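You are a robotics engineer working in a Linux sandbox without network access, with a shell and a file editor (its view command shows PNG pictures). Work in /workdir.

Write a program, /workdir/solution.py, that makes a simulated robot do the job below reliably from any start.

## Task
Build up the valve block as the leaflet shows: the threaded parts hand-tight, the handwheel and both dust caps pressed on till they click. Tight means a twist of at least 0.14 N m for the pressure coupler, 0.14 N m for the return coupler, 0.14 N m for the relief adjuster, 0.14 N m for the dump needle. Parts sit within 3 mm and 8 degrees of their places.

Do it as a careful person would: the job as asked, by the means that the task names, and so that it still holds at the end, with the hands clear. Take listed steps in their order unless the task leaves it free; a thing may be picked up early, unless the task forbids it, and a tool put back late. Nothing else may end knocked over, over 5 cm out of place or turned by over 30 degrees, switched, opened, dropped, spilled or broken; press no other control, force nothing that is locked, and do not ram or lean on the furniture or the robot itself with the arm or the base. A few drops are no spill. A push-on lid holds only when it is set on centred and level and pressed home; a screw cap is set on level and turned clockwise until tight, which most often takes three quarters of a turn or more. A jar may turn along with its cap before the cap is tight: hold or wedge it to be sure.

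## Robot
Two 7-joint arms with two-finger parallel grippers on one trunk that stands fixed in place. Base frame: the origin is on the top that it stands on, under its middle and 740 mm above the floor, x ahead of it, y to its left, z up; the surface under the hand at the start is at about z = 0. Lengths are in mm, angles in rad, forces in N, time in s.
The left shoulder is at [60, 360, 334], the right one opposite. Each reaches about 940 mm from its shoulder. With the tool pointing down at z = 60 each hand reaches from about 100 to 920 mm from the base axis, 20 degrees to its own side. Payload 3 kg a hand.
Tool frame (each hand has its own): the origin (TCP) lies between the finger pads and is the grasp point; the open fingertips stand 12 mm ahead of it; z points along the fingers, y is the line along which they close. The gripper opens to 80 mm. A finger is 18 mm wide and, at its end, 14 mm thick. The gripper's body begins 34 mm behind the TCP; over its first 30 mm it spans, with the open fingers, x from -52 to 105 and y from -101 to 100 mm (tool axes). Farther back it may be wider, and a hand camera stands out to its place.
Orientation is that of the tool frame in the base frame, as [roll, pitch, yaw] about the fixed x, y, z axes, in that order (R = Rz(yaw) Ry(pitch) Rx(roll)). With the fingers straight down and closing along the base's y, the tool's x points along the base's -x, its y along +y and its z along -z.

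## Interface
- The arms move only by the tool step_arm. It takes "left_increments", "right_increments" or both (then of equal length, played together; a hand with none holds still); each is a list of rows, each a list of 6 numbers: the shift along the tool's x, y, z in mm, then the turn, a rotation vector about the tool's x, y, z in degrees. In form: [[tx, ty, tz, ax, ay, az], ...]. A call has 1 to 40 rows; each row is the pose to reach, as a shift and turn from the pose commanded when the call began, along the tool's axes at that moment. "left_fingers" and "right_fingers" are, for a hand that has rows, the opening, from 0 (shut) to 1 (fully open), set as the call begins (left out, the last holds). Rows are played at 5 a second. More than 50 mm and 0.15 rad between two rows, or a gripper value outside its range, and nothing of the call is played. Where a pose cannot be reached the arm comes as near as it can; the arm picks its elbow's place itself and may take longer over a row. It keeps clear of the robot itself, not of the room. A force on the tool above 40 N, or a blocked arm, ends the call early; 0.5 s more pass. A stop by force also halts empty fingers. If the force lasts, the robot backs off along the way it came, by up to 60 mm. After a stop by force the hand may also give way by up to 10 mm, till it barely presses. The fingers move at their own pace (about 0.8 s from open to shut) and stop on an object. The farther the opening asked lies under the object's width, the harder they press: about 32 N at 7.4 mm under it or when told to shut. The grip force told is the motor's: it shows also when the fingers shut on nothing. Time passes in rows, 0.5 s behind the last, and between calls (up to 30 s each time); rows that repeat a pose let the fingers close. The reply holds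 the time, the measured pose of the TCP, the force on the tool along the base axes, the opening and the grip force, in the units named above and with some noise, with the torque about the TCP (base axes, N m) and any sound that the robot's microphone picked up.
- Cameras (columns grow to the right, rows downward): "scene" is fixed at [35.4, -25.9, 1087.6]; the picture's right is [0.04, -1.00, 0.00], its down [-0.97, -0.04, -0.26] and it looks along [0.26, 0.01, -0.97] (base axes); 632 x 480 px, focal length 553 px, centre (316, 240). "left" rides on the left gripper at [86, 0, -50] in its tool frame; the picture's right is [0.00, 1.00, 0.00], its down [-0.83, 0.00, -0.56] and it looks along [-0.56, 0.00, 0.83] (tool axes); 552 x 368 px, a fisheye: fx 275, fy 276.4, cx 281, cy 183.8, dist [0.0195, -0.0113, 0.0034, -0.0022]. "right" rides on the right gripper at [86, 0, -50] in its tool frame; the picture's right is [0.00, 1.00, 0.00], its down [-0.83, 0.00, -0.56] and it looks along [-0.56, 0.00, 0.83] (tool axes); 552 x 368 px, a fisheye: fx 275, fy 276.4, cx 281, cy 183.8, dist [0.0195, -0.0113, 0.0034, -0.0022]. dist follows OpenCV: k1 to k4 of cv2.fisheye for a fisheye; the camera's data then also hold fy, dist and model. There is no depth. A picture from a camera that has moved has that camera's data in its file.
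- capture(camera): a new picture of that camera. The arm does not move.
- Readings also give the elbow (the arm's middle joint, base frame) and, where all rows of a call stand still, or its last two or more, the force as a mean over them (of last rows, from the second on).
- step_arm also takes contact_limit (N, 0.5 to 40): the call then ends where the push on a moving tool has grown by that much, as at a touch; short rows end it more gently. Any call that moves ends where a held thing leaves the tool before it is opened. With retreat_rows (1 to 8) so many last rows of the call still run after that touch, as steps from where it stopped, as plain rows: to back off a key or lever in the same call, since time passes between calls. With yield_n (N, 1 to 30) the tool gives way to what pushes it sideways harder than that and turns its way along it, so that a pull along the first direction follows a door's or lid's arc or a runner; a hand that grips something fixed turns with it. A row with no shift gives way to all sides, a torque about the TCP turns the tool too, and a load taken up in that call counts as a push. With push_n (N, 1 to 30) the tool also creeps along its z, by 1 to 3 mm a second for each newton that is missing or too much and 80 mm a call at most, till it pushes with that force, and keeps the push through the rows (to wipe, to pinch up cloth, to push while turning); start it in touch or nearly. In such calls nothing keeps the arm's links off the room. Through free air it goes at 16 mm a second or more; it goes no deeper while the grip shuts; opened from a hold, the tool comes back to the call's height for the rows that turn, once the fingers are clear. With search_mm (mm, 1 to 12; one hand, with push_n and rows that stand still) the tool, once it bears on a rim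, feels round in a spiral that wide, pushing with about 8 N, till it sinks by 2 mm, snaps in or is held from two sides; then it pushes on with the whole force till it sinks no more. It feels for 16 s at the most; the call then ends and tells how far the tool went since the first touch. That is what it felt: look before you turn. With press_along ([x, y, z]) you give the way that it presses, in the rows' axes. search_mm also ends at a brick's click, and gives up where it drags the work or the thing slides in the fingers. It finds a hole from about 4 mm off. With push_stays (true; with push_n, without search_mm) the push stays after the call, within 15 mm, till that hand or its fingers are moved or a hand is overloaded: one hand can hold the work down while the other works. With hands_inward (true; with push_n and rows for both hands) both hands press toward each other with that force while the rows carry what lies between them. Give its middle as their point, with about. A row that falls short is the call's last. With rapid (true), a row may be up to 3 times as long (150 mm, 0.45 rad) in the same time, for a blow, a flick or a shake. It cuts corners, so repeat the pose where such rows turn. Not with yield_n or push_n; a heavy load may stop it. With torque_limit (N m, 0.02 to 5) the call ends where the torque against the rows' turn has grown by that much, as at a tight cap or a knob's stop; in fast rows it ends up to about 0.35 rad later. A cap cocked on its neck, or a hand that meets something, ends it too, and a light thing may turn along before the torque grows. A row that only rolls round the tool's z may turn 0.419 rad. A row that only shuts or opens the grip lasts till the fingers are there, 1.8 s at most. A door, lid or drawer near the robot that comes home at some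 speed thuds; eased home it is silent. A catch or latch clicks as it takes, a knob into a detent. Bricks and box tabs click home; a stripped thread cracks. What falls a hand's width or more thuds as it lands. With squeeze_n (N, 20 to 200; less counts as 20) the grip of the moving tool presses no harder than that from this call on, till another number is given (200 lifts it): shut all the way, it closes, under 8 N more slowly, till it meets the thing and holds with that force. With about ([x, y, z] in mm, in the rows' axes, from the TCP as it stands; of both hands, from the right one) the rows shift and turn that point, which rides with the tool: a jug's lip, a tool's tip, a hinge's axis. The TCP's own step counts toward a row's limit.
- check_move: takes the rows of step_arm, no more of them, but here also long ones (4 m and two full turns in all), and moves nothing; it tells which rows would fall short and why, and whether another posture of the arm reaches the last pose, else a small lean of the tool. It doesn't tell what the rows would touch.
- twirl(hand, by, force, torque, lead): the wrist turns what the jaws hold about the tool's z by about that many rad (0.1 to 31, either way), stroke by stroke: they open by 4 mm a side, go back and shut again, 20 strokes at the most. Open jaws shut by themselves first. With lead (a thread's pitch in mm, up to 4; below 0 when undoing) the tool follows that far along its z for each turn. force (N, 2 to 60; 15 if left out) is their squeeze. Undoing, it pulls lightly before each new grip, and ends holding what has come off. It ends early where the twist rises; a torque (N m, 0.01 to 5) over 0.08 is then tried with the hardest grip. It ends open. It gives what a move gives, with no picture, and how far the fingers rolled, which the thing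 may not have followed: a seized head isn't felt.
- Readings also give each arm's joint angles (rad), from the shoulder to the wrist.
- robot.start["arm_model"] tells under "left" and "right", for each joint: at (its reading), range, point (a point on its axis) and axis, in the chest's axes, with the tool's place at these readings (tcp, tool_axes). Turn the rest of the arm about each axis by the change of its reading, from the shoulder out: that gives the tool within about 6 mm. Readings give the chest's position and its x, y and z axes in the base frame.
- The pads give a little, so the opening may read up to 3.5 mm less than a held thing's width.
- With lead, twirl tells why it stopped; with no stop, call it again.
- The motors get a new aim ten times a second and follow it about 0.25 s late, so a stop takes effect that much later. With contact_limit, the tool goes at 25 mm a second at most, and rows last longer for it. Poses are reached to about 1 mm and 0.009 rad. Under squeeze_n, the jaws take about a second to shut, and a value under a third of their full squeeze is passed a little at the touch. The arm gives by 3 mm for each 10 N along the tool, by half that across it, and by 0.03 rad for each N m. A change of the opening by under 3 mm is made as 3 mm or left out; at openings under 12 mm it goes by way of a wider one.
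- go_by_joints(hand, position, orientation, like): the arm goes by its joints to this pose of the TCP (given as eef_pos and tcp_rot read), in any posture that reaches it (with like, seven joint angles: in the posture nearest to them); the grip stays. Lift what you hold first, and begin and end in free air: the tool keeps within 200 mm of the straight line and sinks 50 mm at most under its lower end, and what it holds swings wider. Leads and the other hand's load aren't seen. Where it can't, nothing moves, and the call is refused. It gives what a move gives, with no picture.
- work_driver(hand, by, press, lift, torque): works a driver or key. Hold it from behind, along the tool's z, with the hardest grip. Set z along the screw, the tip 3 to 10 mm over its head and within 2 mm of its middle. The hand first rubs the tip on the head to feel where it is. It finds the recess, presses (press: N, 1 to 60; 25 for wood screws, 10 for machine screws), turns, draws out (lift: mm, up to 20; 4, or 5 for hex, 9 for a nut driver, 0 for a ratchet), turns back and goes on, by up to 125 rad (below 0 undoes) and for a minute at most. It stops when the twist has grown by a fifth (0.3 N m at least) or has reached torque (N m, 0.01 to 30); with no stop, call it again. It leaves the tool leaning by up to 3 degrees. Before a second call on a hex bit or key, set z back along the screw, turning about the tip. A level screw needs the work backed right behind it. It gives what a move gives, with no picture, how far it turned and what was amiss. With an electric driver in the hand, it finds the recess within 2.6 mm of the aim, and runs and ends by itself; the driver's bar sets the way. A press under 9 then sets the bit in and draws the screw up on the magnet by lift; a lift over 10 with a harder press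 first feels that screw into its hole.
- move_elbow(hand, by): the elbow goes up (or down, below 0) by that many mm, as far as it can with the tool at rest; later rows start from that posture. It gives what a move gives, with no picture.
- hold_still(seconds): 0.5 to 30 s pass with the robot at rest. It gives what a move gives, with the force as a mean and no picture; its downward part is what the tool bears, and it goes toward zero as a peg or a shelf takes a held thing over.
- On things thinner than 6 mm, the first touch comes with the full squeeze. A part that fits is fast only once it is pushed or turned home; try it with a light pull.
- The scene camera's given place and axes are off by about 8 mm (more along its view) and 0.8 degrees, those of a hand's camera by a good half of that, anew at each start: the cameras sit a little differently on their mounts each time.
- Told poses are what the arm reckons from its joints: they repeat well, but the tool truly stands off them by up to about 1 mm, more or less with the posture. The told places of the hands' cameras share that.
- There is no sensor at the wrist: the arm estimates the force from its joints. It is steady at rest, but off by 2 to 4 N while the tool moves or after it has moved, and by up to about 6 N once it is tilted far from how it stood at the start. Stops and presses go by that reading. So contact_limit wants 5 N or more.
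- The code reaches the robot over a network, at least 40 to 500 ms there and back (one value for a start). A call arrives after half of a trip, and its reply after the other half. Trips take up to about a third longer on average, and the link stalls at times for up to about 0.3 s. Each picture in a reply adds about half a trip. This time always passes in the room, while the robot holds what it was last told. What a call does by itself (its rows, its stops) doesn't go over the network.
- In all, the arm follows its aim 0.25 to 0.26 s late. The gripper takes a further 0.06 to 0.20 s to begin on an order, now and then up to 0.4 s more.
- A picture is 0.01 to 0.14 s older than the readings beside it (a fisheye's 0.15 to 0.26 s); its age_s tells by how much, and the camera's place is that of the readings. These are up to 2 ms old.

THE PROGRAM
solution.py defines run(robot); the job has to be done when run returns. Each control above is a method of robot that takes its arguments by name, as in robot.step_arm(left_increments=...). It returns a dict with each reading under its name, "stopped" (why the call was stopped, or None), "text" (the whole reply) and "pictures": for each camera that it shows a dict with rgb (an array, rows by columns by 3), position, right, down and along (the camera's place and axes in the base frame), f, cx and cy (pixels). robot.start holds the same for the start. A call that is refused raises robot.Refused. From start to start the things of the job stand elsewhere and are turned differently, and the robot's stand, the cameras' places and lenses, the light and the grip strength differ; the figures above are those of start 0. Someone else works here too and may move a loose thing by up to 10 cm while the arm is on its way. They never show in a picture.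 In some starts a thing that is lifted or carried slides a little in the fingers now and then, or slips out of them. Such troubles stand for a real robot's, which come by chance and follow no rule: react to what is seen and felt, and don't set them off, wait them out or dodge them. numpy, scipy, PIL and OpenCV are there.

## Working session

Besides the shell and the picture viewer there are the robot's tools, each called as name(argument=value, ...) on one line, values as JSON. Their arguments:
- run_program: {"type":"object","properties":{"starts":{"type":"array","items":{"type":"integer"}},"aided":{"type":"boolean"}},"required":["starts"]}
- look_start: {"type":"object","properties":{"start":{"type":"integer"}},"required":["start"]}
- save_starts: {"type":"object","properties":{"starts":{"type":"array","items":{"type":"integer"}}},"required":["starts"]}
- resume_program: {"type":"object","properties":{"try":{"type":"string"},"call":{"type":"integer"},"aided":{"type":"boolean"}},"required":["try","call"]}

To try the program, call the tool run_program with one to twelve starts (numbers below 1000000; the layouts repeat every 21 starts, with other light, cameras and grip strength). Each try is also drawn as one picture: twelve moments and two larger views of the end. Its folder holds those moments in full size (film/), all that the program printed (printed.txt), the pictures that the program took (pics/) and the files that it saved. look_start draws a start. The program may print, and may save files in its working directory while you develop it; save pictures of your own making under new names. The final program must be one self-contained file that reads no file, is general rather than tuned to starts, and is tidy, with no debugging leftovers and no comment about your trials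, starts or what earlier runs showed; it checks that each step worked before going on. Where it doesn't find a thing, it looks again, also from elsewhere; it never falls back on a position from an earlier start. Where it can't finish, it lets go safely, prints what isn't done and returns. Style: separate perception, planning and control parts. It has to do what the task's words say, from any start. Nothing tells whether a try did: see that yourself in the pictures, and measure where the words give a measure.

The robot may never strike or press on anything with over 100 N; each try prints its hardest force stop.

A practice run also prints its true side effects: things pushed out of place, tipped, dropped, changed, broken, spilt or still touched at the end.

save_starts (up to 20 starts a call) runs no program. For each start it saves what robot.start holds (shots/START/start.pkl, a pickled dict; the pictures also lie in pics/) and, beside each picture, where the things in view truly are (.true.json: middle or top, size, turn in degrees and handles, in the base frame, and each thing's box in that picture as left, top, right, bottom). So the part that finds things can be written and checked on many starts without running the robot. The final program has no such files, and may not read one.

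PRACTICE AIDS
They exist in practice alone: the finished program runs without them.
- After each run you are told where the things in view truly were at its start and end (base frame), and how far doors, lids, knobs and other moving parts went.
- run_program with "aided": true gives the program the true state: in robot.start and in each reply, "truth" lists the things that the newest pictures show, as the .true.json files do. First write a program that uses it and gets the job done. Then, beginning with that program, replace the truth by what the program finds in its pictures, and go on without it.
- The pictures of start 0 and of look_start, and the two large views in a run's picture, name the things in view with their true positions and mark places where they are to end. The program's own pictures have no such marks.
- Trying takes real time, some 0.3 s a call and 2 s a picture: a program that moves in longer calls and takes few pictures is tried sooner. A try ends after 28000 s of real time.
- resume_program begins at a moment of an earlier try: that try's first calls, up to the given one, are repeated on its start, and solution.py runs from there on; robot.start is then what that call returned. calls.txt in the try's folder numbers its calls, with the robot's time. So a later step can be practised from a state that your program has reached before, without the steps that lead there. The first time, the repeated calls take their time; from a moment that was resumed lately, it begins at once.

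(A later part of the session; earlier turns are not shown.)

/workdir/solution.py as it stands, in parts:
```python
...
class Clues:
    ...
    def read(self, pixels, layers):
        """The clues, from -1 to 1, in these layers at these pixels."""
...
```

```bash
cd /workdir && wc -l src/*.py dev/w1.py && cat src/*.py dev/w1.py > solution.py && python -c "import ast;ast.parse(open('solution.py').read())" && ls
```

```text
   155 src/00_head.py
   269 src/10_parts.py
   143 src/20_view.py
   118 src/25_scene.py
   333 src/30_match.py
   264 src/40_kin.py
   378 src/45_plan.py
   192 src/50_rig.py
   129 src/60_look.py
   119 src/70_work.py
   134 src/80_job.py
    87 dev/w1.py
  2321 total
__pycache__
b1.py
b2.py
b3.py
b4.py
b5.py
cal.pkl
cases.pkl
dev
ed.py
g1.py
g2.py
g3.py
g4.py
held.pkl
k1.pkl
k1.py
k10.py
k11.pkl
k11.py
k12.py
k13.py
k14.py
k15.py
k16.py
k2.py
k3.py
k4.py
k5.py
k6.py
k7.py
k8.py
k9.py
layouts.pkl
lib.py
m1.py
m2.py
m3.py
m4.py
m5.py
m6.py
mc1.pkl
mc2.pkl
o0.pkl
o1.pkl
o1.txt
o2.txt
p1.py
p10.py
p11.py
p2.py
p3.py
p4.py
p5.py
p6.py
p7.py
p8.py
p9.py
pics
prof.py
r1.pkl
r1.py
r2.py
runs
sheet.py
shots
show.py
solution.py
solution_018.py
src
src_017
src_020
src_old
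start0
t1.py
t10.py
t11.py
t12.py
t13.py
t14.py
t15.py
t16.py
t17.py
t18.py
t19.py
t2.py
t20.py
t21.py
t3.py
t4.py
t5.py
t6.py
t7.py
t8.py
t9.py
tints.pkl
v
```

```bash
cd /workdir && cat src/45_plan.py
```

```text
# ======================================================================================
# Planning: viewpoints, grasps and the ways to them
# ======================================================================================

PARKED = np.array([-2.1, -0.1, 0.0, 1.9, 0.0, 1.3, -0.8])
YAWS = np.arange(-180, 180, 15)
WRIST_SPHERE = (0, 0, -200, 66)
RELEASE_GAP = 14.0                           # how much the fingers open to let go
BY_THE_ENDS = 7.0                            # what it costs to take a lying part by its two ends,
BY_RAKING = 7.0                              # and to let one finger draw a part to the middle of the wide open hand
CRUISING = LOOSE_HEIGHT + 2                  # long moves keep over this height
STROKES = (120, 60)                          # these bring the pads back onto a hexagon's flats


def other(hand):
    return HANDS[1 - HANDS.index(hand)]


def lowest(pose, spheres):
    return (pose.apply(spheres[:, :3])[:, 2] - spheres[:, 3]).min()


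def part_spheres(item):
    """Spheres that fill a part."""
    inset = min(item.kind.radius, item.kind.height / 2) * 0.8
    heights = np.linspace(inset, item.kind.height - inset, 2 + item.kind.height // 14)
    return np.c_[item.pose.apply(np.outer(heights, UP)), item.kind.radius_at(heights)]


def about(point, yaw):
    """A turn about the upright through a point."""
    return level(*point, yaw) @ level(*-point)


def pointing_down(place, yaw):
    return place @ Pose(np.zeros(3), turn("z", yaw) @ DOWN)


def stacked(paths):
    """The places and the rotations of the poses along equally long paths."""
    return np.array([[pose.p for pose in path] for path in paths]), np.array([[pose.R for pose in path] for path in paths])


def way_out(goal, direction, over, rise=40):
    """Tool poses from the goal outward, till the tool has risen so far and all of the hand is over this height."""
    rise = max(rise, over - lowest(goal, np.r_[gripper_spheres(40), [WRIST_SPHERE]]))
    return [goal.shifted(direction * share * rise / direction[2]) for share in (0, 0.12, 0.3, 0.5, 0.75, 1)]


@dataclass
class Reach:
    """A way to a piece of work: by the joints to a posture in free air, then straight to the goal."""
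    hand: str
    posture: np.ndarray
    path: list                               # tool poses, from the goal out to free air
    cost: float
    stroke: float = 0.0                      # how far the hand has room to turn at its work
    grasp: "Grasp" = None                    # how it takes a part there,
    targets: list = None                     # where that part is to go,
    onward: "Reach" = None                   # and one way to bring it there

    @property
    def goal(self):
        return self.path[0]

    @property
    def hover(self):
        return self.path[-1]


@dataclass
class Grasp:
    """Tool poses that hold a part in the same way, and differ by a turn about its axis."""
    part: Item
    tools: list
    width: float
    opening: float
    cost: float

    def fits(self, width):
        """Whether fingers that read this opening hold the part as meant; the pads give, a hexagon has corners."""
        return -3.5 < width - self.width < 0.16 * self.width + 1

    def held(self, tool):
        """The part in the frame of one of the tool poses, once the closing fingers have centred it."""
        part = Item(self.part.kind, tool.inverse() @ self.part.pose)
        return Item(part.kind, part.pose.shifted((0, -part.centre[1], 0)))


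@dataclass
class Target:
    """A pose for a held part, and the height over which it is to be brought there."""
    pose: Pose
    over: float
    cost: float


def bearing(kind, in_hand):
    """The radius of the band that the pads would meet, and over what length they would bear on it."""
    heights = np.arange(0.5, kind.height)
    x, _, z = in_hand.apply(np.outer(heights, UP)).T
    radii = kind.radius_at(heights)
    beyond = np.max([PAD_X[0] - x, x - PAD_X[1], PAD_Z[0] - z, z - PAD_Z[1]], 0)
    if beyond.min() > 0:
        return 0.0, 0
    radius = radii[beyond < 2.5].max()
    return radius, int(((beyond <= 0) & (radii > radius - 0.9)).sum())


def grasps(item, floor):
    """Ways to take a part that rests on a floor of this height; their angles differ a little from call to call."""
    kind, styles, found = item.kind, [], []
    heading, swerve = np.degrees(np.arctan2(item.pose.z[1], item.pose.z[0])), RANDOM.uniform(-5, 5)

    def over_floor(point, yaw, pitch, aside=0):
        R = turn("z", yaw) @ turn("y", pitch + swerve * (pitch != 0)) @ DOWN
        tool = Pose(point - aside * R[:, 0], R)
        return tool.shifted(max(0, floor + 1.8 - lowest(tool, FINGER_SPHERES)) * UP)

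    def spun(tool, step):
        """A standing part can be taken from all sides."""
        return [about(item.centre, yaw) @ tool for yaw in np.arange(swerve, 360 + swerve, step)] if item.stands else [tool]

    if item.stands:
        heights = np.array([0, 4, 8, 11, 14, -5]) + kind.grip
        for pitch, height, aside in grid((0, 15, -15, 25, -25, 35, 45, 55, 65), heights, (0, 3.5, -3.5, 6, -6)):
            tool = over_floor(item.centre + (height - kind.height / 2) * UP, 0, pitch, aside)
            styles.append((tool, abs(pitch) / 15 + abs(height - kind.grip) / 5 + abs(aside) / 3))
    else:
        for yaw, pitch, height in grid((0, 180), (-25, -15, 0, 15, 30, 45, 55), np.arange(6, kind.height + 5, 4)):
            styles.append((over_floor(item.pose.apply(height * UP), heading + yaw, pitch), abs(pitch) / 60 + abs(height - kind.grip) / 30))
    if abs(item.tilt - 90) < 12:
        for yaw, pitch in grid((90, -90), (-15, 0, 15, 30, 45)):
            tool = over_floor(item.centre, heading + yaw, pitch)
            found.append(Grasp(item, [tool], kind.height, min(kind.height + 14, 80), BY_THE_ENDS + abs(pitch) / 30))
    for tool, cost in styles:
        radius, length = bearing(kind, tool.inverse() @ item.pose)
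        if length >= 5:
            tools, cost = spun(tool, 15), cost + max(0, 12 - length) / 3
            found += [Grasp(item, tools, 2 * radius, 2.3 * radius + gap, cost + extra) for gap, extra in ((16, 0), (7, 2.5))]
            if kind.height < 2 * kind.radius or not item.stands:
                tools = [each for side in (-1, 1) for each in spun(tool @ level(0, side * (37.5 - kind.radius)), 6)]
                found.append(Grasp(item, tools, 2 * radius, 80, cost + BY_RAKING))
    return found


class Planner:
    """Works out where the arms are to go; it moves nothing."""

    def __init__(self, rig, bench):
        self.rig, self.bench = rig, bench

    def space(self, hand, opening, without=(), other_posture=PARKED):
        centres, radii, _ = self.rig.chains[other(hand)].spheres([other_posture], gripper_spheres(80))
        solids = self.rig.mast + self.rig.feet + self.bench.obstacles(without)
        return Space(self.rig.chains[hand], gripper_spheres(opening), solids, self.rig.guards, (centres[0], radii))

    def airspace(self, hand, opening=80, held=None, other_posture=PARKED):
        """The space for long moves, which keeps over loose parts whether they are known or not."""
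        space = self.space(hand, opening, (), other_posture)
        space.solids.append(box(level(0, 0), (-500, -1500, -10), (1500, 1500, CRUISING - 18)))
        space.solids += [item.hull().grown(8) for item in self.bench.loose + self.bench.fitted if item.top > CRUISING - 26]
        if held:
            space.tool_spheres = np.r_[space.tool_spheres, part_spheres(held)]
        return space

    def crowding(self, hand, postures):
        """How far the wrist comes within a hand's breadth of the other arm's column, where moves get refused."""
        centres, radii, links = self.rig.chains[hand].spheres(postures, gripper_spheres(0))
        gaps = np.linalg.norm(centres[:, links >= 4, :2] - self.rig.chains[other(hand)].shoulder[:2], axis=-1) - radii[links >= 4]
        return np.maximum(170 - gaps.min(1), 0)

    def effort(self, hand, postures):
        """What it costs to go to these postures and to work in them."""
        chain, moved = self.rig.chains[hand], np.abs(self.rig.posture(other(hand)) - PARKED).max() > 0.3
        shunned = sum(np.abs(postures - posture)[:, :5].max(1) < 0.4 for posture in self.rig.refused[hand])
        elbow_aside = np.abs(np.sin(postures[:, 1]) * np.sin(postures[:, 2]))
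        return (0.2 * np.linalg.norm(postures - self.rig.posture(hand), axis=1) + 0.3 * moved + 4 * shunned
                + self.crowding(hand, postures) / 40 + 3 * np.clip(elbow_aside - 0.4, 0, 1)
                + 5 * np.clip(0.35 - chain.room(postures), 0, 1) + 3 * np.clip(np.abs(postures[:, 4]) - 1.5, 0, 0.6))

    def reach(self, hand, space, paths, costs=0.0, seeds=6):
        """The best of these paths, which have equally many tool poses, that the arm can follow."""
        if not paths:
            return None
        chain = space.chain
        p, R = stacked(paths)
        cost = costs + space.tightness(p, R) + np.abs(p[:, 0, 1] - chain.shoulder[1]) / 900
        for pose in self.rig.barred:
            cost[(np.linalg.norm(p[:, 0] - pose.p, axis=1) < 5) & ((R[:, 0] * pose.R).sum((1, 2)) > 2.98)] = np.inf
        clear = np.flatnonzero(np.isfinite(cost))
        clear = clear[np.argsort(cost[clear])][:30]
        if not len(clear):
            return None
        seeds = max(seeds, 24 // len(clear))
        which = np.repeat(clear, seeds)
        postures, cost = chain.seeds(p[which, 0]), cost[which]
        postures[::seeds] = self.rig.posture(hand)
        strain = np.zeros(len(which))
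        for index in range(p.shape[1]):
            before = postures
            postures, good = chain.solve(p[which, index], R[which, index], before, *((8, 0.0) if index else ()))
            good &= (chain.room(postures) > 0.06) & ((np.abs(postures - before).max(1) < 0.5) | (index == 0))
            which, postures, cost, strain = which[good], postures[good], cost[good], strain[good]
            gap = space.gaps(postures)[:, 2:].min(1) if len(which) else strain
            strain = np.maximum(strain, 0.06 * np.clip(20 - gap, 0, 20) + self.effort(hand, postures))
            which, postures, cost, strain = which[gap > 0], postures[gap > 0], cost[gap > 0], strain[gap > 0]
            if not len(which):
                return None
        best = np.argmin(cost + strain)
        return Reach(hand, postures[best], paths[which[best]], (cost + strain)[best])

    def viewpoints(self, points, distance, times, most, hands=HANDS):
        """Poses from which each point is seen so many times, from differing sides and about so far."""
        options = [option for hand in hands for option in self._camera_places(hand, points, distance, 90 + 8 * most)]
        if not options:
            return []
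        cameras = [option.goal @ CAMERA for option in options]
        eyes = np.array([camera.p for camera in cameras])[:, None]
        local = np.array([camera.inverse().apply(points) for camera in cameras])
        across, downward = (np.degrees(np.arctan2(local[..., axis], local[..., 2])) for axis in (0, 1))
        quality = np.clip(3.2 - 2 * np.linalg.norm(local, axis=-1) / distance, 0, 1)
        quality *= (np.abs(across) < 46) & (np.abs(downward - 5) < 26)
        quality *= in_sight(self.rig.outline() + (self.bench.obstacles(self.bench.loose) if self.bench.leaflet else []), eyes, points)
        directions, costs = unit(points - eyes), np.array([option.cost for option in options])
        wanting, chosen = np.full(len(points), float(times)), []
        while len(chosen) < most:
            gains = np.minimum(quality, wanting).sum(1)
            best = np.argmax(gains / (3 + costs))
            if gains[best] < 0.05 * len(points) / most:
                break
            chosen.append(options[best])
            wanting = np.maximum(wanting - quality[best], 0)
            novelty = np.minimum(np.linalg.norm(directions - directions[best], axis=-1) / 0.7, 1)
            quality = quality * np.where(quality[best] > 0, novelty, 1)
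            costs = costs + [0.5 * (option.hand != options[best].hand) * (len(chosen) == 1) for option in options]
        return self._tour(chosen)

    def _camera_places(self, hand, points, distance, count):
        targets = points[RANDOM.integers(len(points), size=count)]
        azimuth, elevation = RANDOM.uniform(-180, 180, count), RANDOM.uniform(40, 88, count)
        R = turn("z", azimuth + RANDOM.normal(0, 12, count)) @ turn("y", np.clip(elevation - 62, -12, 25)) @ DOWN
        p = targets - distance * (turn("z", azimuth) @ turn("y", elevation))[:, :, 0] - R @ CAMERA.p
        p[:, 2] = np.maximum(p[:, 2], CRUISING + 18)
        space, which = self.airspace(hand), np.tile(np.arange(count), 2)
        seeds = space.chain.seeds(p[which])
        seeds[:, 4] = np.clip(seeds[:, 4], -0.5, 0.5)
        postures, good = space.chain.solve(p[which], R[which], seeds)
        good &= (space.chain.room(postures) > 0.12) & (space.gaps(postures).min(1) > 14) & (np.abs(postures[:, 4]) < 1.8)
        costs = self.effort(hand, postures) + np.abs(p[which, 1] - space.chain.shoulder[1]) / 400
        return [Reach(hand, postures[i], [Pose(p[which[i]], R[which[i]])], costs[i]) for i in np.flatnonzero(good)]

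    def _tour(self, reaches):
        """The reaches hand by hand, each time the nearest next."""
        tour = []
        for hand in sorted(HANDS, key=lambda hand: -np.abs(self.rig.posture(hand) - PARKED).max()):
            left, posture = [reach for reach in reaches if reach.hand == hand], self.rig.posture(hand)
            while left:
                tour.append(left.pop(int(np.argmin([np.linalg.norm(reach.posture - posture) for reach in left]))))
                posture = tour[-1].posture
        return tour

    def picking(self, hand, item, grasp):
        """The best way for this hand to one of the grasp's tool poses, and out again with the part."""
        space, paths, costs = self.space(hand, grasp.opening, [item]), [], []
        space.tool_spheres = gripper_spheres(*np.arange(grasp.opening, grasp.width, -25))
        roomy = np.isfinite(space.tightness(*stacked([[tool] for tool in grasp.tools])))
        if not roomy.any():
            return None
        spheres = part_spheres(item)
        rise = max(CRUISING - lowest(level(0, 0), spheres), 40)
        apart = [solid for solid in space.solids if (distance_to([solid], spheres[:, :3]) > spheres[:, 3] - 1).all()]
        for tool in compress(grasp.tools, roomy):
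            held = part_spheres(grasp.held(tool))
            for index, way in enumerate([UP] if tool.z[2] < -0.99 else [-tool.z, UP]):
                path = way_out(tool, way, CRUISING, rise)
                if (distance_to(apart, np.array([pose.apply(held[:, :3]) for pose in path])) > held[:, 3] - 1).all():
                    paths.append(path)
                    costs.append(0.3 * index)
        return self.reach(hand, space, paths, np.array(costs))

    def placing(self, hand, held, width, targets):
        """The best way to bring a held part to one of the targets, turned to any yaw."""
        away = held.pose.R.T @ UP
        in_hand = held.pose @ level(0, 0, 0, np.degrees(np.arctan2(away[1] * (abs(away[0]) > 0.2), away[0])))
        paths, costs = [], []
        for target in targets:
            part = Item(held.kind, target.pose)
            first = way_out(target.pose @ in_hand.inverse(), UP, max(target.over, part.top + 18), target.over - part.bottom)
            for spin in (about(part.centre, yaw) for yaw in YAWS):
                paths.append([spin @ tool for tool in first])
                costs.append(target.cost + (spin @ target.pose).z[0] + np.hypot(*target.pose.z[:2]))
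        return self.reach(hand, self.space(hand, width + RELEASE_GAP), paths, np.array(costs))

    def headroom(self):
        """The height from which the hand comes down to the ports."""
        return max([BLOCK.size[2]] + [item.top for item in self.bench.fitted]) + 25

    def seat_targets(self, step):
        """Where a part may be let go at its port. One that drops in may be let go higher at need."""
        lifts = (0, 4, 8, 13) if step.fastening == "none" else (0,)
        return [Target(self.bench.seat(step, step.entry + lift), self.headroom(), lift / 5) for lift in lifts]

    def free_targets(self, kind, tilt, avoid):
        """Roomy places to set a part down and take it anew, away from a place that did not serve."""
        spots = grid(range(300, 541, 30), range(-600, 601, 30), (0,))
        room = distance_to(self.rig.outline() + self.bench.obstacles(), spots + 10 * UP)
        far = np.linalg.norm(spots - self.bench.block.p, axis=1)
        cost = np.clip(110 - room, 0, None) / 20 + far / 300 + 9 * (np.linalg.norm(spots - avoid, axis=1) < 50)
        chosen = []
        for _ in range(3):
            chosen.append(Target(kind.resting(spots[cost.argmin()] + UP, 0, tilt), CRUISING, cost.min()))
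            cost = cost + 9 * (np.linalg.norm(spots - spots[cost.argmin()], axis=1) < 120)
        return chosen

    def board_targets(self, kind, tilt):
        """Places near the boards' edges, where the hand can come in lower than on the bench."""
        return [Target(kind.resting(self.bench.place(board).apply((x, y, board.size[2] + 1)), 0, tilt), CRUISING, 2)
                for board in (POPPET_BOARD, COUPLER_BOARD)
                for x, y in ((0, board.size[1] - 16), (0, 16 - board.size[1]))]

    def transfer(self, item, targets):
        """The best pick of a part from which the same hand can set it at one of the targets, or None."""
        best, floor = None, self.bench.floor_under(item)
        ends = [item, item.reversed()] if item.kind.reversible and item.tilt > 35 else [item]
        hands = sorted(HANDS, key=lambda hand: abs(self.rig.chains[hand].shoulder[1] - item.centre[1]))
        for grasp in sorted((grasp for end in ends for grasp in grasps(end, floor)), key=lambda grasp: grasp.cost):
            for hand in hands:
                budget = (best.cost if best else np.inf) - grasp.cost
                pick = self.picking(hand, item, grasp) if budget > 3 else None
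                if pick and pick.cost < budget - 1:
                    place = self.placing(hand, grasp.held(pick.goal), grasp.width, targets)
                    if place and pick.cost + place.cost < budget:
                        best = replace(pick, cost=grasp.cost + pick.cost + place.cost, grasp=grasp, targets=targets, onward=place)
        return best

    def fetching(self, item, seats):
        """A transfer to a part's seat, or to a handier place first where that is much the easier."""
        direct = self.transfer(item, seats)
        detour = None if direct and direct.cost < 11 else self.restaging(item)
        return direct if direct and not (detour and detour.cost + 5 < direct.cost) else detour

    def restaging(self, item):
        """A transfer that brings a part nearer to standing upright where both hands can get at it."""
        kind, lying = item.kind, 90 + item.kind.lean
        if item.tilt < 35:
            return self.transfer(item, self.free_targets(kind, 0, item.centre))
        if item.tilt > 145:
            return self.transfer(item, self.free_targets(kind, lying, item.centre) + self.board_targets(kind, lying))
        return self.transfer(item, self.free_targets(kind, lying, item.centre))

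    def hindrance(self, item):
        """The nearest loose part that may keep the hands from this one, and that can itself be moved."""
        near = sorted(self.bench.loose, key=lambda part: np.linalg.norm(part.centre - item.centre))
        return next((part for part in near if 0 < np.linalg.norm(part.centre - item.centre) < 140 and self.restaging(part)), None)

    def _at_port(self, step, opening, paths):
        reaches = [self.reach(hand, self.space(hand, opening, self.bench.stack(step)), paths) for hand in HANDS]
        return min(filter(None, reaches), key=lambda reach: reach.cost, default=None)

    def turning(self, step):
        """A way to a threaded part in its port with room for a stroke, which ends at the path's start."""
        for stroke, lift in product(STROKES, (0, 2)):
            tool = self.bench.seat(step, step.home + step.kind.grip + lift)
            paths = [[pointing_down(tool, yaw - back) for back in np.arange(stroke, 0, -10)]
                     + way_out(pointing_down(tool, yaw), UP, self.headroom()) for yaw in range(-180, 180, 10)]
            reach = self._at_port(step, step.kind.twirl_opening, paths)
            if reach:
                return replace(reach, stroke=stroke)
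        return None

    def touching(self, step):
        """A way for the fingers down onto the top of a part in its port, and to both sides of one that drops in."""
        tool = self.bench.seat(step, max(step.home + step.kind.height + 1, BLOCK.size[2] + FINGERTIP + 2.5))
        opening = (2 * step.kind.radius + 12) * (step.fastening == "none")
        return self._at_port(step, opening, [way_out(pointing_down(tool, yaw), UP, self.headroom()) for yaw in YAWS])
```

```bash
cd /workdir && cat src/50_rig.py src/60_look.py
```

```text
# ======================================================================================
# Control: the robot's moves and readings
# ======================================================================================

class Slipped(Trouble):
    """The part that was held has left the fingers."""


class Blocked(Trouble):
    """The arm cannot go where it was to go; it stands in free air."""


class Rig:
    """The robot's controls, in terms of poses in the base frame."""

    def __init__(self, robot):
        self.robot, self.reply, self.sounds = robot, robot.start, ""
        self.chains = {hand: Chain(hand, robot.start) for hand in HANDS}
        self.mounts = {hand: CAMERA for hand in HANDS}
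        self.aims = {hand: self.pose(hand) for hand in HANDS}        # rows count from the pose last commanded
        self.passed = {hand: [] for hand in HANDS}
        self.refused = {hand: [] for hand in HANDS}                  # postures that the arms could not go to
        self.barred = []                                             # tool poses that they could not follow a path to
        self.mast = mast_solids()
        self.feet = [solid for chain in self.chains.values() for solid in foot_solids(chain.shoulder)]
        self.guards = [solid for chain in self.chains.values() for solid in guard_solids(chain.shoulder)]

    def outline(self):
        """The parts of the robot that never move out of a camera's way."""
        return self.mast + self.feet + [cylinder(level(*chain.shoulder[:2]), 65, 140, 400) for chain in self.chains.values()]

    def pose(self, hand):
        return Pose(np.array(self.reply[f"{hand}_eef_pos"], float),
                    Rotation.from_euler("xyz", self.reply[f"{hand}_tcp_rot"]).as_matrix())

    def posture(self, hand):
        return np.array(self.reply[f"{hand}_joint angles"], float)

    def width(self, hand):
        return self.reply[f"{hand}_width"]

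    def ask(self, control, **arguments):
        """Call one of the robot's controls, and note what it heard."""
        try:
            reply = getattr(self.robot, control)(**arguments)
        except self.robot.Refused as refusal:
            raise Blocked(f"the robot refused: {refusal}") from None
        self.sounds += str(reply.get("heard", ""))
        return reply

    def order(self, control, **arguments):
        """Give one order. Returns why it was stopped, or an empty text."""
        self.reply = self.ask(control, **arguments)
        stop = self.reply["stopped"] or ""
        if "left the tool" in stop:
            self.aims = {hand: self.pose(hand) for hand in HANDS}
            raise Slipped("the part slipped out of the fingers")
        return stop

    def travel(self, hand, space, posture):
        """Go to a posture by the joints, round whatever is in the way."""
        trouble = Blocked("found no clear way for the arm")
        for margin, stride in ((15, 1.6), (25, 0.6), (6, 0.6)):
            route = space.route(self.posture(hand), posture, margin, self.passed[hand][-12:])
            try:
                for waypoint in route or ():
                    self._stride(hand, waypoint, stride)
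                if route:
                    return
            except Blocked as refusal:
                trouble = refusal
        self.refused[hand].append(posture)
        raise trouble

    def _stride(self, hand, goal, stride):
        self.passed[hand].append(self.posture(hand))
        postures = np.linspace(self.posture(hand), goal, int(np.abs(goal - self.posture(hand)).max() / stride) + 2)
        for before, posture in zip(postures, postures[1:]):
            stop = self._by_joints(hand, posture)
            if stop:
                self.refused[hand].append(goal)
                self._by_joints(hand, before)
                raise Trouble(stop)

    def _by_joints(self, hand, posture):
        tool = self.chains[hand].tool(posture)
        stop = self.order("go_by_joints", hand=hand, position=tool.p.tolist(), like=posture.tolist(),
                          orientation=Rotation.from_matrix(tool.R).as_euler("xyz").tolist())
        self.aims[hand] = self.pose(hand) if stop else tool
        return stop

    def check(self, hand, path):
        """Asks whether the tool can follow these poses from where it stands."""
        rows = [figures_of(self.aims[hand].inverse() @ pose).tolist() for pose in path]
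        if "fall short" in self.ask("check_move", **{f"{hand}_increments": rows})["text"]:
            self.barred.append(path[-1])
            raise Blocked("the hand would fall short of its work")

    def glide(self, hand, goal, pace=15.0, opening=None, **options):
        """Move the tool straight to a pose, by `pace` mm a row. Returns why it stopped short, if it did."""
        start = self.aims[hand]
        whole = figures_of(start.inverse() @ goal)
        count = 1 + int(max(np.linalg.norm(whole[:3]) / pace, np.linalg.norm(whole[3:]) / 8))
        stop = self._rows(hand, np.outer(np.linspace(0, 1, min(count, 40) + 1)[1:], whole), opening, **options)
        share = figures_of(start.inverse() @ self.pose(hand)) @ whole / max(whole @ whole, 1e-6) if stop else 1
        self.aims[hand] = start @ nudged(np.clip(share, 0, 1) * whole)
        return stop

    def lower(self, hand, goal, above, pace, limit):
        """Brings the tool from so far above down to a pose, making up on the way for how it lags behind its aim.

        It stops where it meets a force over the limit. Returns how far above the goal it ends.
        """
        lag = np.zeros(3)
        for point in (goal.shifted(above + 7 * unit(above)), goal.shifted(above)):
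            self.glide(hand, point.shifted(lag), 8)
            lag += np.clip(point.p - self.pose(hand).p, -1, 1)
        self.glide(hand, goal.shifted(lag), pace, contact_limit=limit)
        return (self.pose(hand).p - goal.p) @ unit(above)

    def fingers(self, hand, opening):
        """Open or shut the fingers, with the tool at rest. Returns the opening that they come to."""
        self._rows(hand, np.zeros((1, 6)), opening)
        return self.width(hand)

    def roll_to(self, hand, R):
        """Turn the tool about its own axis till it stands like this."""
        angle = figures_of(Pose(np.zeros(3), self.aims[hand].R.T @ R))[5]
        self._rows(hand, np.outer(np.linspace(0, angle, int(abs(angle) / 23) + 2)[1:], np.eye(6)[5]), None)
        self.aims[hand] = self.aims[hand] @ level(0, 0, 0, angle)

    def twirl(self, hand, angle):
        """Turn what stands between the fingers along its thread, and let go. Returns why it stopped, if it did."""
        start = self.aims[hand]
        stop = self.order("twirl", hand=hand, by=np.radians(angle), force=25, torque=TIGHT, lead=THREAD_PITCH)
        roll = figures_of(start.inverse() @ self.pose(hand))[5]
        self.aims[hand] = start @ level(0, 0, THREAD_PITCH * roll / 360, roll)
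        return stop

    def _rows(self, hand, rows, opening, **options):
        if opening is not None:
            options[f"{hand}_fingers"] = float(np.clip(opening / 80, 0, 1))
        return self.order("step_arm", **{f"{hand}_increments": rows.tolist()}, **options)

    def view(self, hand):
        self.order("hold_still", seconds=0.5)
        picture = self.ask("capture", camera=hand)["pictures"][hand]
        return View(hand, picture, self.pose(hand), self.mounts[hand], self.width(hand))


class Arms:
    """Brings a hand to its work and back; the other arm is parked meanwhile."""

    def __init__(self, rig, plan):
        self.rig, self.plan = rig, plan

    def rise(self, height):
        for hand in HANDS:
            tool = self.rig.pose(hand)
            if tool.p[2] < height:
                self.rig.glide(hand, tool.shifted((height - tool.p[2]) * UP), 25)

    def park(self, hand):
        if np.abs(self.rig.posture(hand) - PARKED).max() > 0.3:
            self.rig.travel(hand, self.plan.airspace(hand, 80, None, self.rig.posture(other(hand))), PARKED)

    def go(self, reach, held=None):
        self.park(other(reach.hand))
        self.rig.travel(reach.hand, self.plan.airspace(reach.hand, self.rig.width(reach.hand), held), reach.posture)

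    @contextmanager
    def at(self, planning, held=None):
        """The hand hovers over its work, and comes back there however the work ends.

        planning() searches for a reach at random; it is asked anew where it finds none, or one that the arm refuses.
        """
        for _ in range(8):
            reach = planning() or planning()
            if not reach:
                raise Blocked("found no room for the hand at its work")
            with suppress(Blocked):
                self.go(reach, held)
                self.rig.check(reach.hand, reach.path[::-1])
                break
        else:
            raise Blocked("found no way for the hand to its work")
        try:
            yield reach
        finally:
            self.rig.glide(reach.hand, reach.hover, 10)


# ======================================================================================
# Control: looking round
# ======================================================================================

class Lost(Trouble):
    """A part is nowhere to be found."""


class Lookout:
    """Takes the cameras to where they are needed, and keeps what is known of the bench up to date."""

    def __init__(self, arms):
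        self.arms, self.rig, self.plan, self.bench = arms, arms.rig, arms.plan, arms.plan.bench
        self.trail = []                      # where parts were last seen or held before they went missing

    def watch(self, points, distance, times, most, hands=HANDS):
        """Views of these points; from farther off where the arms cannot get so near."""
        views = []
        for factor in (1, 1.4, 1.9):
            for reach in self.plan.viewpoints(points, factor * distance, times, most, hands):
                with suppress(Trouble):
                    self.arms.go(reach)
                    if self.rig.width(reach.hand) < 75:
                        self.rig.fingers(reach.hand, 80)
                    views.append(self.rig.view(reach.hand))
            if len(views) >= 2:
                break
        return views

    def clues(self, views, wary=True):
        if not views:
            raise Blocked("cannot bring a camera to where it is needed")
        return [Clues(view, self.bench, self.rig.outline(), wary) for view in views]

    def find_fixtures(self):
        """Finds the block and the leaflet, and calibrates the cameras on the block and the boards."""
        bench, views = self.bench, []
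        for _ in range(3):
            bench.leaflet = None
            views += self.watch(grid(range(150, 701, 50), range(-500, 501, 50), (40,)), 520, 2, 4)
            bench.block = find_block(views)
            if bench.block:
                calibrate(views, bench, self.rig.mounts)
                bench.leaflet = find_leaflet(views, bench.block)
            if bench.leaflet:
                holes = np.array([hole.pose.p + 2 * UP for hole in bench.holes()])
                close = [view for hand, side in zip(HANDS, (1, -1))
                         for view in self.watch(holes[side * (holes[:, 1] - bench.block.p[1]) > -100], 180, 4, 6, [hand])]
                if calibrate(views + close, bench, self.rig.mounts) > 0.7:
                    bench.leaflet = find_leaflet(views + close, bench.block) or bench.leaflet
                    return close
        raise Trouble("cannot find the valve block and its leaflet")

    def places(self, low, high, spacing):
        """Points just over the bench, between these corners, where a part could be."""
        first, last = self.bench.block.p + WORK_AREA
        low, high = np.maximum(low, first), np.minimum(high, last)
        points = grid(*(np.arange(a + (b - a) % spacing / 2, b, spacing) for a, b in zip(low[:2], high[:2])), (0,))
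        points[:, 2] = self.bench.floor(points) + 12
        return points[distance_to(self.rig.outline() + self.bench.stand(), points) > 10]

    def survey(self, views=()):
        """Finds all loose parts afresh."""
        low, high = self.bench.block.p + WORK_AREA
        clues = self.clues([*views, *self.watch(self.places(low, high, 40), 270, 2, 20)])
        self.bench.loose.clear()
        review(clues, self.bench)
        discover(clues, self.bench, low, high)

    def search(self, kind):
        """Looks for a missing part: round where it was last, then everywhere."""
        for spot, radius in [(spot, 120) for spot in self.trail[:-3:-1]] + [(spot, 240) for spot in self.trail[-1:]]:
            clues = self.clues(self.watch(self.places(spot - radius, spot + radius, 30), 230, 3, radius // 24))
            review(clues, self.bench)
            discover(clues, self.bench, spot - radius, spot + radius)
            if any(item.kind is kind for item in self.bench.loose):
                return
        self.survey()

    def inspect(self, item):
        """Looks at a loose part from close by. Returns it as it is seen there, or None, and the clues."""
        body = item.pose.apply(grid((-5, 5), (-5, 5), np.linspace(5, item.kind.height, 3)))
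        clues = self.clues(self.watch(np.r_[self.places(item.centre - 45, item.centre + 45, 30), body], 160, 2, 2))
        self.bench.loose.remove(item)
        review(clues, self.bench)
        unclaimed = deepcopy(clues)
        discover(clues, self.bench, item.centre - 30, item.centre + 30)
        there = [seen for seen in self.bench.loose if seen.kind is item.kind and np.linalg.norm(seen.centre - item.centre) < 25]
        return (there[-1] if there else None), unclaimed

    def locate(self, kind):
        """A loose part of this kind, just seen from close by, and the clues that show it."""
        for searches in range(SEARCHES + 1):
            if searches:
                self.search(kind)
            for _ in range(3):
                best = max((item for item in self.bench.loose if item.kind is kind), key=lambda item: item.match, default=None)
                if best:
                    item, clues = self.inspect(best)
                    if item:
                        return item, clues
                    self.trail.append(best.centre)
        raise Lost(f"cannot find the {kind.name}")

    def lose(self, item):
        """Notes that a loose part has left its place."""
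        self.bench.loose.remove(item)
        self.trail.append(item.centre)

    def confirm(self, hand, item, clues):
        """A part that is about to be picked, as these clues and a last view from the hand over it show it."""
        last, = self.clues([self.rig.view(hand)], clues[0].wary)
        for known in self.bench.loose + self.bench.fitted:
            if known is not item:
                last.claim(known)
        seen = refit([last], item)
        if seen.match < 0 or (seen.match > CLEAR_MATCH and np.linalg.norm(seen.centre - item.centre) > 3.5):
            self.lose(item)
            raise Trouble(f"the {item.kind.name} is no longer where it was")
        return refit(clues + [last], item)

    def examine(self, item):
        """Finds out how a part stands that is known to be on its port. Returns the clues that show it."""
        points = item.centre + grid((-15, 15), (-15, 15), (item.kind.height / 2,))
        clues = self.clues(self.watch(points, 150, 2, 2), False)
        item.pose = fit_part(clues, item, SLIDE, ((2, 4), (0.8, 1), (0.4, 1))).pose
        return clues
```

```bash
cd /workdir && cat src/70_work.py src/80_job.py; cat t21.py; cat k16.py
```

```text
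# ======================================================================================
# Control: handling the parts
# ======================================================================================

@dataclass
class Load:
    """A part between a hand's fingers, with its pose in the tool frame, and the transfer that it is part of."""
    hand: str
    part: Item
    width: float
    transfer: Reach


class Fitter:
    """Picks parts up, sets them in or down, screws them tight, presses them home and feels how they sit."""

    def __init__(self, lookout):
        self.lookout, self.arms, self.rig = lookout, lookout.arms, lookout.rig
        self.plan, self.bench = lookout.plan, lookout.bench
        self.load = None

    def pick(self, item, clues, planning):
        """Takes a part up in the way that planning() gives. Returns the targets that it is then meant for."""
        rig = self.rig
        with self.arms.at(planning) as reach:
            hand, grasp, way = reach.hand, reach.grasp, reach.hover.p - reach.goal.p
            above = way * min(1, (item.top + 4 - lowest(reach.goal, FINGER_SPHERES)) / way[2])
            rig.glide(hand, reach.goal.shifted(above + 12 * unit(way)), opening=grasp.opening)
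            goal = self.lookout.confirm(hand, item, clues).pose @ item.pose.inverse() @ reach.goal
            if rig.lower(hand, goal, above, 5, 8) > 1.5 or np.linalg.norm(rig.pose(hand).p - goal.p) > 3:
                rig.barred.append(reach.goal)
                raise Trouble(f"the hand did not get all the way down to the {item.kind.name}")
            if not grasp.fits(rig.fingers(hand, 0)):
                rig.fingers(hand, grasp.opening)
                raise Trouble(f"the fingers did not close on the {item.kind.name} as they should")
            self.lookout.lose(item)
            self.load = Load(hand, grasp.held(reach.goal), rig.width(hand), reach)
        return reach.targets

    def _carrying(self, targets):
        """The way to one of the targets; at need the one that was planned with the pick, or else the way back."""
        load = self.load
        known = load.transfer.onward if targets is load.transfer.targets else load.transfer
        return self.arms.at(lambda: self.plan.placing(load.hand, load.part, load.width, targets) or known, load.part)

    def _release(self):
        load, self.load = self.load, None
        self.rig.fingers(load.hand, load.width + RELEASE_GAP)
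        return Item(load.part.kind, self.rig.pose(load.hand) @ load.part.pose)

    def set_down(self, targets):
        with self._carrying(targets) as reach:
            self.rig.lower(reach.hand, reach.goal.shifted(-1.0 * UP), 20 * UP, 1.5, 6)
            self.bench.loose.append(self._release())

    def insert(self, step, seats):
        """Sets the held part in or on its port, feeling round where it does not go in at once, and lets go."""
        rig, load = self.rig, self.load
        with self._carrying(seats) as reach:
            hand, foot = reach.hand, reach.goal @ load.part.pose
            above = (self.bench.mouth(step) + 6 - foot.p[2]) * UP
            rig.glide(hand, reach.goal.shifted(above + 12 * UP), 10)
            middle = reach.goal.shifted(block_drift(rig.view(hand), self.bench))
            shortfalls = []
            for aside in PROBES:
                shortfalls.append(rig.lower(hand, middle.shifted(aside), above, 1.5, 7))
                if shortfalls[-1] < 2.2:
                    break
                rig.glide(hand, middle.shifted(aside + above), 5)
            else:
                if min(shortfalls) > 6:
                    raise Trouble(f"the {step} does not go in")
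                rig.lower(hand, middle.shifted(PROBES[np.argmin(shortfalls)]), above, 1.5, 7)
            self._release()

    def screw(self, step):
        """Turns a threaded part clockwise, stroke by stroke. Returns whether it got tight."""
        with self.arms.at(lambda: self.plan.turning(step)) as reach:
            hand, rig, stroke = reach.hand, self.rig, reach.stroke
            rig.glide(hand, Pose(reach.goal.p + (step.entry - step.home) * UP, reach.hover.R), 8, step.kind.twirl_opening)
            for _ in range(int(360 * ((step.entry - step.home) / THREAD_PITCH + 3) / stroke)):
                stop = rig.twirl(hand, stroke)
                if "rose to the torque" in stop or "hold nothing" in stop:
                    return "rose to the torque" in stop
                rig.roll_to(hand, reach.hover.R)
        return False

    def gauge(self, step):
        """Feels with the shut fingertips how high a part stands in its port; presses a push fit home first.

        Returns the height of its foot, or None where it is not there.
        """
        rig, kind = self.rig, step.kind
        with self.arms.at(lambda: self.plan.touching(step)) as reach:
            hand = reach.hand

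            def touch(foot, pace, force):
                """Heads for the top of the part as if its foot were this high; returns how high that turns out to be."""
                depth = reach.goal.p[2] - FINGERTIP - kind.height - foot
                rig.glide(hand, reach.goal.shifted(-depth * UP), pace, contact_limit=force)
                return rig.pose(hand).p[2] - FINGERTIP - kind.height

            rig.glide(hand, reach.hover, opening=0)
            foot = touch(step.entry + 2, 3, 8)
            if foot < step.entry + 3.5:
                foot = touch(step.home - 8, 0.6, 8)
            if step.fastening == "press" and step.home - 2 < foot < step.entry + 3.5:
                foot = touch(step.home - 15, 0.5, PRESS_FORCE)
            if step.fastening == "none" and abs(foot - step.home) < 3:
                rig.glide(hand, reach.goal.shifted(18 * UP))
                rig.fingers(hand, 2 * kind.radius + 12)
                rig.glide(hand, reach.goal, 5, contact_limit=8)
                girth = rig.fingers(hand, 0)
                rig.fingers(hand, 2 * kind.radius + 12)
                if abs(girth - 2 * kind.radius_at(kind.height) + 0.8) > 2:
                    return None
            return foot if foot > step.home - 3 else None


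# ======================================================================================
# The job
# ======================================================================================

class Job:
    """The leaflet's steps in their order, each checked and tried anew where it went wrong."""

    def __init__(self, robot):
        self.rig, self.bench = Rig(robot), Bench()
        self.plan = Planner(self.rig, self.bench)
        self.arms = Arms(self.rig, self.plan)
        self.lookout = Lookout(self.arms)
        self.fitter = Fitter(self.lookout)
        self.done = []
        self.placed = None                   # the current step's part, once it is at its port

    def build(self):
        self.arms.rise(350)
        self.lookout.survey(self.lookout.find_fixtures())
        for step in STEPS:
            self.fit(step)
            self.done.append(step)

    def fit(self, step):
        self.rig.barred, self.rig.sounds = [], ""
        for _ in range(ATTEMPTS):
            try:
                if not self.placed:
                    self.bring(step)
                return self.fasten(step)
            except Lost:
                raise
            except Trouble as trouble:
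                print(f"{step}: {trouble}")
                self.empty_hand(step, isinstance(trouble, Slipped))
        raise Trouble(f"gave up on the {step}")

    def bring(self, step):
        """Fetches the step's part and sets it at its port, by way of another place if it lies awkwardly."""
        seats = self.plan.seat_targets(step)
        for _ in range(4):
            item, clues = self.lookout.locate(step.kind)
            try:
                targets = self.fitter.pick(item, clues, lambda: self.plan.fetching(item, seats))
            except Blocked:
                self.make_room(item)
                continue
            if targets is seats:
                self.fitter.insert(step, seats)
                return self.note_placed(step)
            self.fitter.set_down(targets)
        raise Trouble(f"cannot get a fitting grip on the {step.kind.name}")

    def make_room(self, item):
        neighbour = self.plan.hindrance(item)
        if not neighbour:
            raise Trouble(f"found no way to take the {item.kind.name}")
        neighbour, clues = self.lookout.inspect(neighbour)
        if neighbour:
            self.move_aside(neighbour, clues)

    def move_aside(self, item, clues):
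        self.fitter.set_down(self.fitter.pick(item, clues, lambda: self.plan.restaging(item)))

    def note_placed(self, step):
        self.placed = Item(step.kind, self.bench.seat(step, step.home if step.fastening == "none" else step.entry))
        self.bench.fitted.append(self.placed)

    def note_gone(self):
        self.bench.fitted.remove(self.placed)
        self.lookout.trail.append(self.placed.centre)
        self.placed = None

    def fasten(self, step):
        """Screws or presses the placed part home, and checks how it sits."""
        tight = step.fastening != "screw" or self.fitter.screw(step)
        foot = self.fitter.gauge(step)
        if foot is None:
            self.note_gone()
            raise Trouble("it is not in its port")
        if foot > max(step.home + SEAT_TOLERANCE, step.entry * (step.fastening == "screw")):
            self.take_back(step, foot)
            raise Trouble(f"it stood {foot - step.home:.0f} mm too high")
        if not tight or foot > step.home + SEAT_TOLERANCE:
            raise Trouble("it is not tight yet")
        if step.fastening == "press" and "snap" not in self.rig.sounds:
            raise Trouble("it has not clicked yet")
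        self.placed.pose, self.placed = self.bench.seat(step, step.home), None

    def take_back(self, step, foot):
        """Takes a part that sits badly off its port, for a fresh start."""
        self.note_gone()
        item = Item(step.kind, self.bench.seat(step, foot))
        self.bench.loose.append(item)
        try:
            self.move_aside(item, self.lookout.examine(item))
        finally:
            if item in self.bench.loose:
                self.bench.loose.remove(item)
                self.note_placed(step)

    def empty_hand(self, step, slipped):
        """Sets down what is still held, or notes where it fell."""
        load = self.fitter.load
        if load and not slipped:
            part = load.transfer.grasp.part
            with suppress(Trouble):
                self.fitter.set_down(self.plan.free_targets(part.kind, round(part.tilt) if part.stands else 90 + part.kind.lean, part.centre))
        if self.fitter.load:
            spot = self.rig.pose(load.hand).p
            self.lookout.trail.append(spot)
            self.fitter.load = None
            self.rig.fingers(load.hand, 80)
            if load.part.kind is step.kind and np.linalg.norm((spot - self.bench.seat(step, 0).p)[:2]) < 20:
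                self.note_placed(step)

    def finish(self):
        for hand in HANDS:
            with suppress(Trouble):
                self.arms.park(hand)


def run(robot):
    job = Job(robot)
    try:
        job.build()
    except Trouble as trouble:
        print(f"Stopped: {trouble}.")
    finally:
        job.finish()
        left = [str(step) for step in STEPS if step not in job.done]
        print("Not done: " + ", ".join(left) + "." if left else "The valve block is built up.")
from t7 import *
l=int(sys.argv[1]); rig,bench,plan=setup(l)
step=[s for s in STEPS if s.kind.name==sys.argv[2]][0]
for s in STEPS[:STEPS.index(step)]:
    bench.loose.remove([i for i in bench.loose if i.kind is s.kind][0]); bench.fitted.append(Item(s.kind,bench.seat(s,s.home)))
bench.loose.remove([i for i in bench.loose if i.kind is step.kind][0])
for xy in eval(sys.argv[3]):
    it=Item(step.kind,level(*xy)); bench.loose.append(it); t=time.time()
    r=plan.fetching(it,plan.seat_targets(step))
    if r:
        held=r.grasp.held(r.goal); print(xy,r.hand,'z',r.goal.z,'x',r.goal.R[:,0],'open',round(r.grasp.opening),'cost %.1f %.1f'%(r.grasp.cost,r.cost),'guard %.1f'%plan.space(r.hand,80)._guard_gaps(r.goal.p,r.goal.R),r.goal.p,'len',bearing(it.kind,held.pose)[1],'%.0fs'%(time.time()-t))
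    else: print(xy,None,'%.0fs'%(time.time()-t))
    bench.loose.remove(it)
from t7 import *
rig,bench,plan=setup(16); bench.loose=[i for i in bench.loose if 'cap' in i.kind.name]; it=[i for i in bench.loose if i.kind is RED_CAP][0]
xy=eval(sys.argv[1]); it.pose=level(*xy)
for off in (0,22.3):
  for need in (5,2):
    N=300000; yaw=RANDOM.uniform(-180,180,N); pitch=RANDOM.uniform(-35,65,N); z=RANDOM.uniform(13,30,N); aside=RANDOM.uniform(-14,14,N); side=RANDOM.choice((-1,1),N)
    R=turn('z',yaw)@turn('y',pitch)@DOWN; h=R[:,:,0]*(1,1,0); h=unit(h); P=np.c_[np.tile(xy,(N,1)),z]+R[:,:,1]*(off*side)[:,None]-h*aside[:,None]
    sp=plan.space('left',80 if off else 45,[it]); g=sp._guard_gaps(P,R); k=g>-2; P,R,g,G=P[k],R[k],g[k],np.c_[yaw,pitch,z,aside,side][k]
    ax=np.einsum('nij,nki->nkj',R,it.pose.apply(np.outer(np.arange(0.5,18),UP))[None]-P[:,None]); ln=((abs(ax[...,0])<=8.5)&(ax[...,2]<=11)&(ax[...,2]>-5)).sum(1)
    k=ln>=need; P,R,g,G,ln=P[k],R[k],g[k],G[k],ln[k]
    C=P[:,None]+sp.tool_spheres[:,:3]@R.swapaxes(1,2); gs=sp._gaps(sp.solids,C,sp.tool_spheres[:,3]); b=len(HAND_SPHERES); hand=gs[:,:b].min(1)+3; fin=gs[:,b:].min(1)
    s=np.minimum(np.minimum(g,hand),fin+2); print('off',off,'need',need)
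    for i in np.argsort(-s)[:3]: print('  ',G[i].round(1),'guard %.1f hand %.1f fin %.1f len %d'%(g[i],hand[i],fin[i],ln[i]))
```

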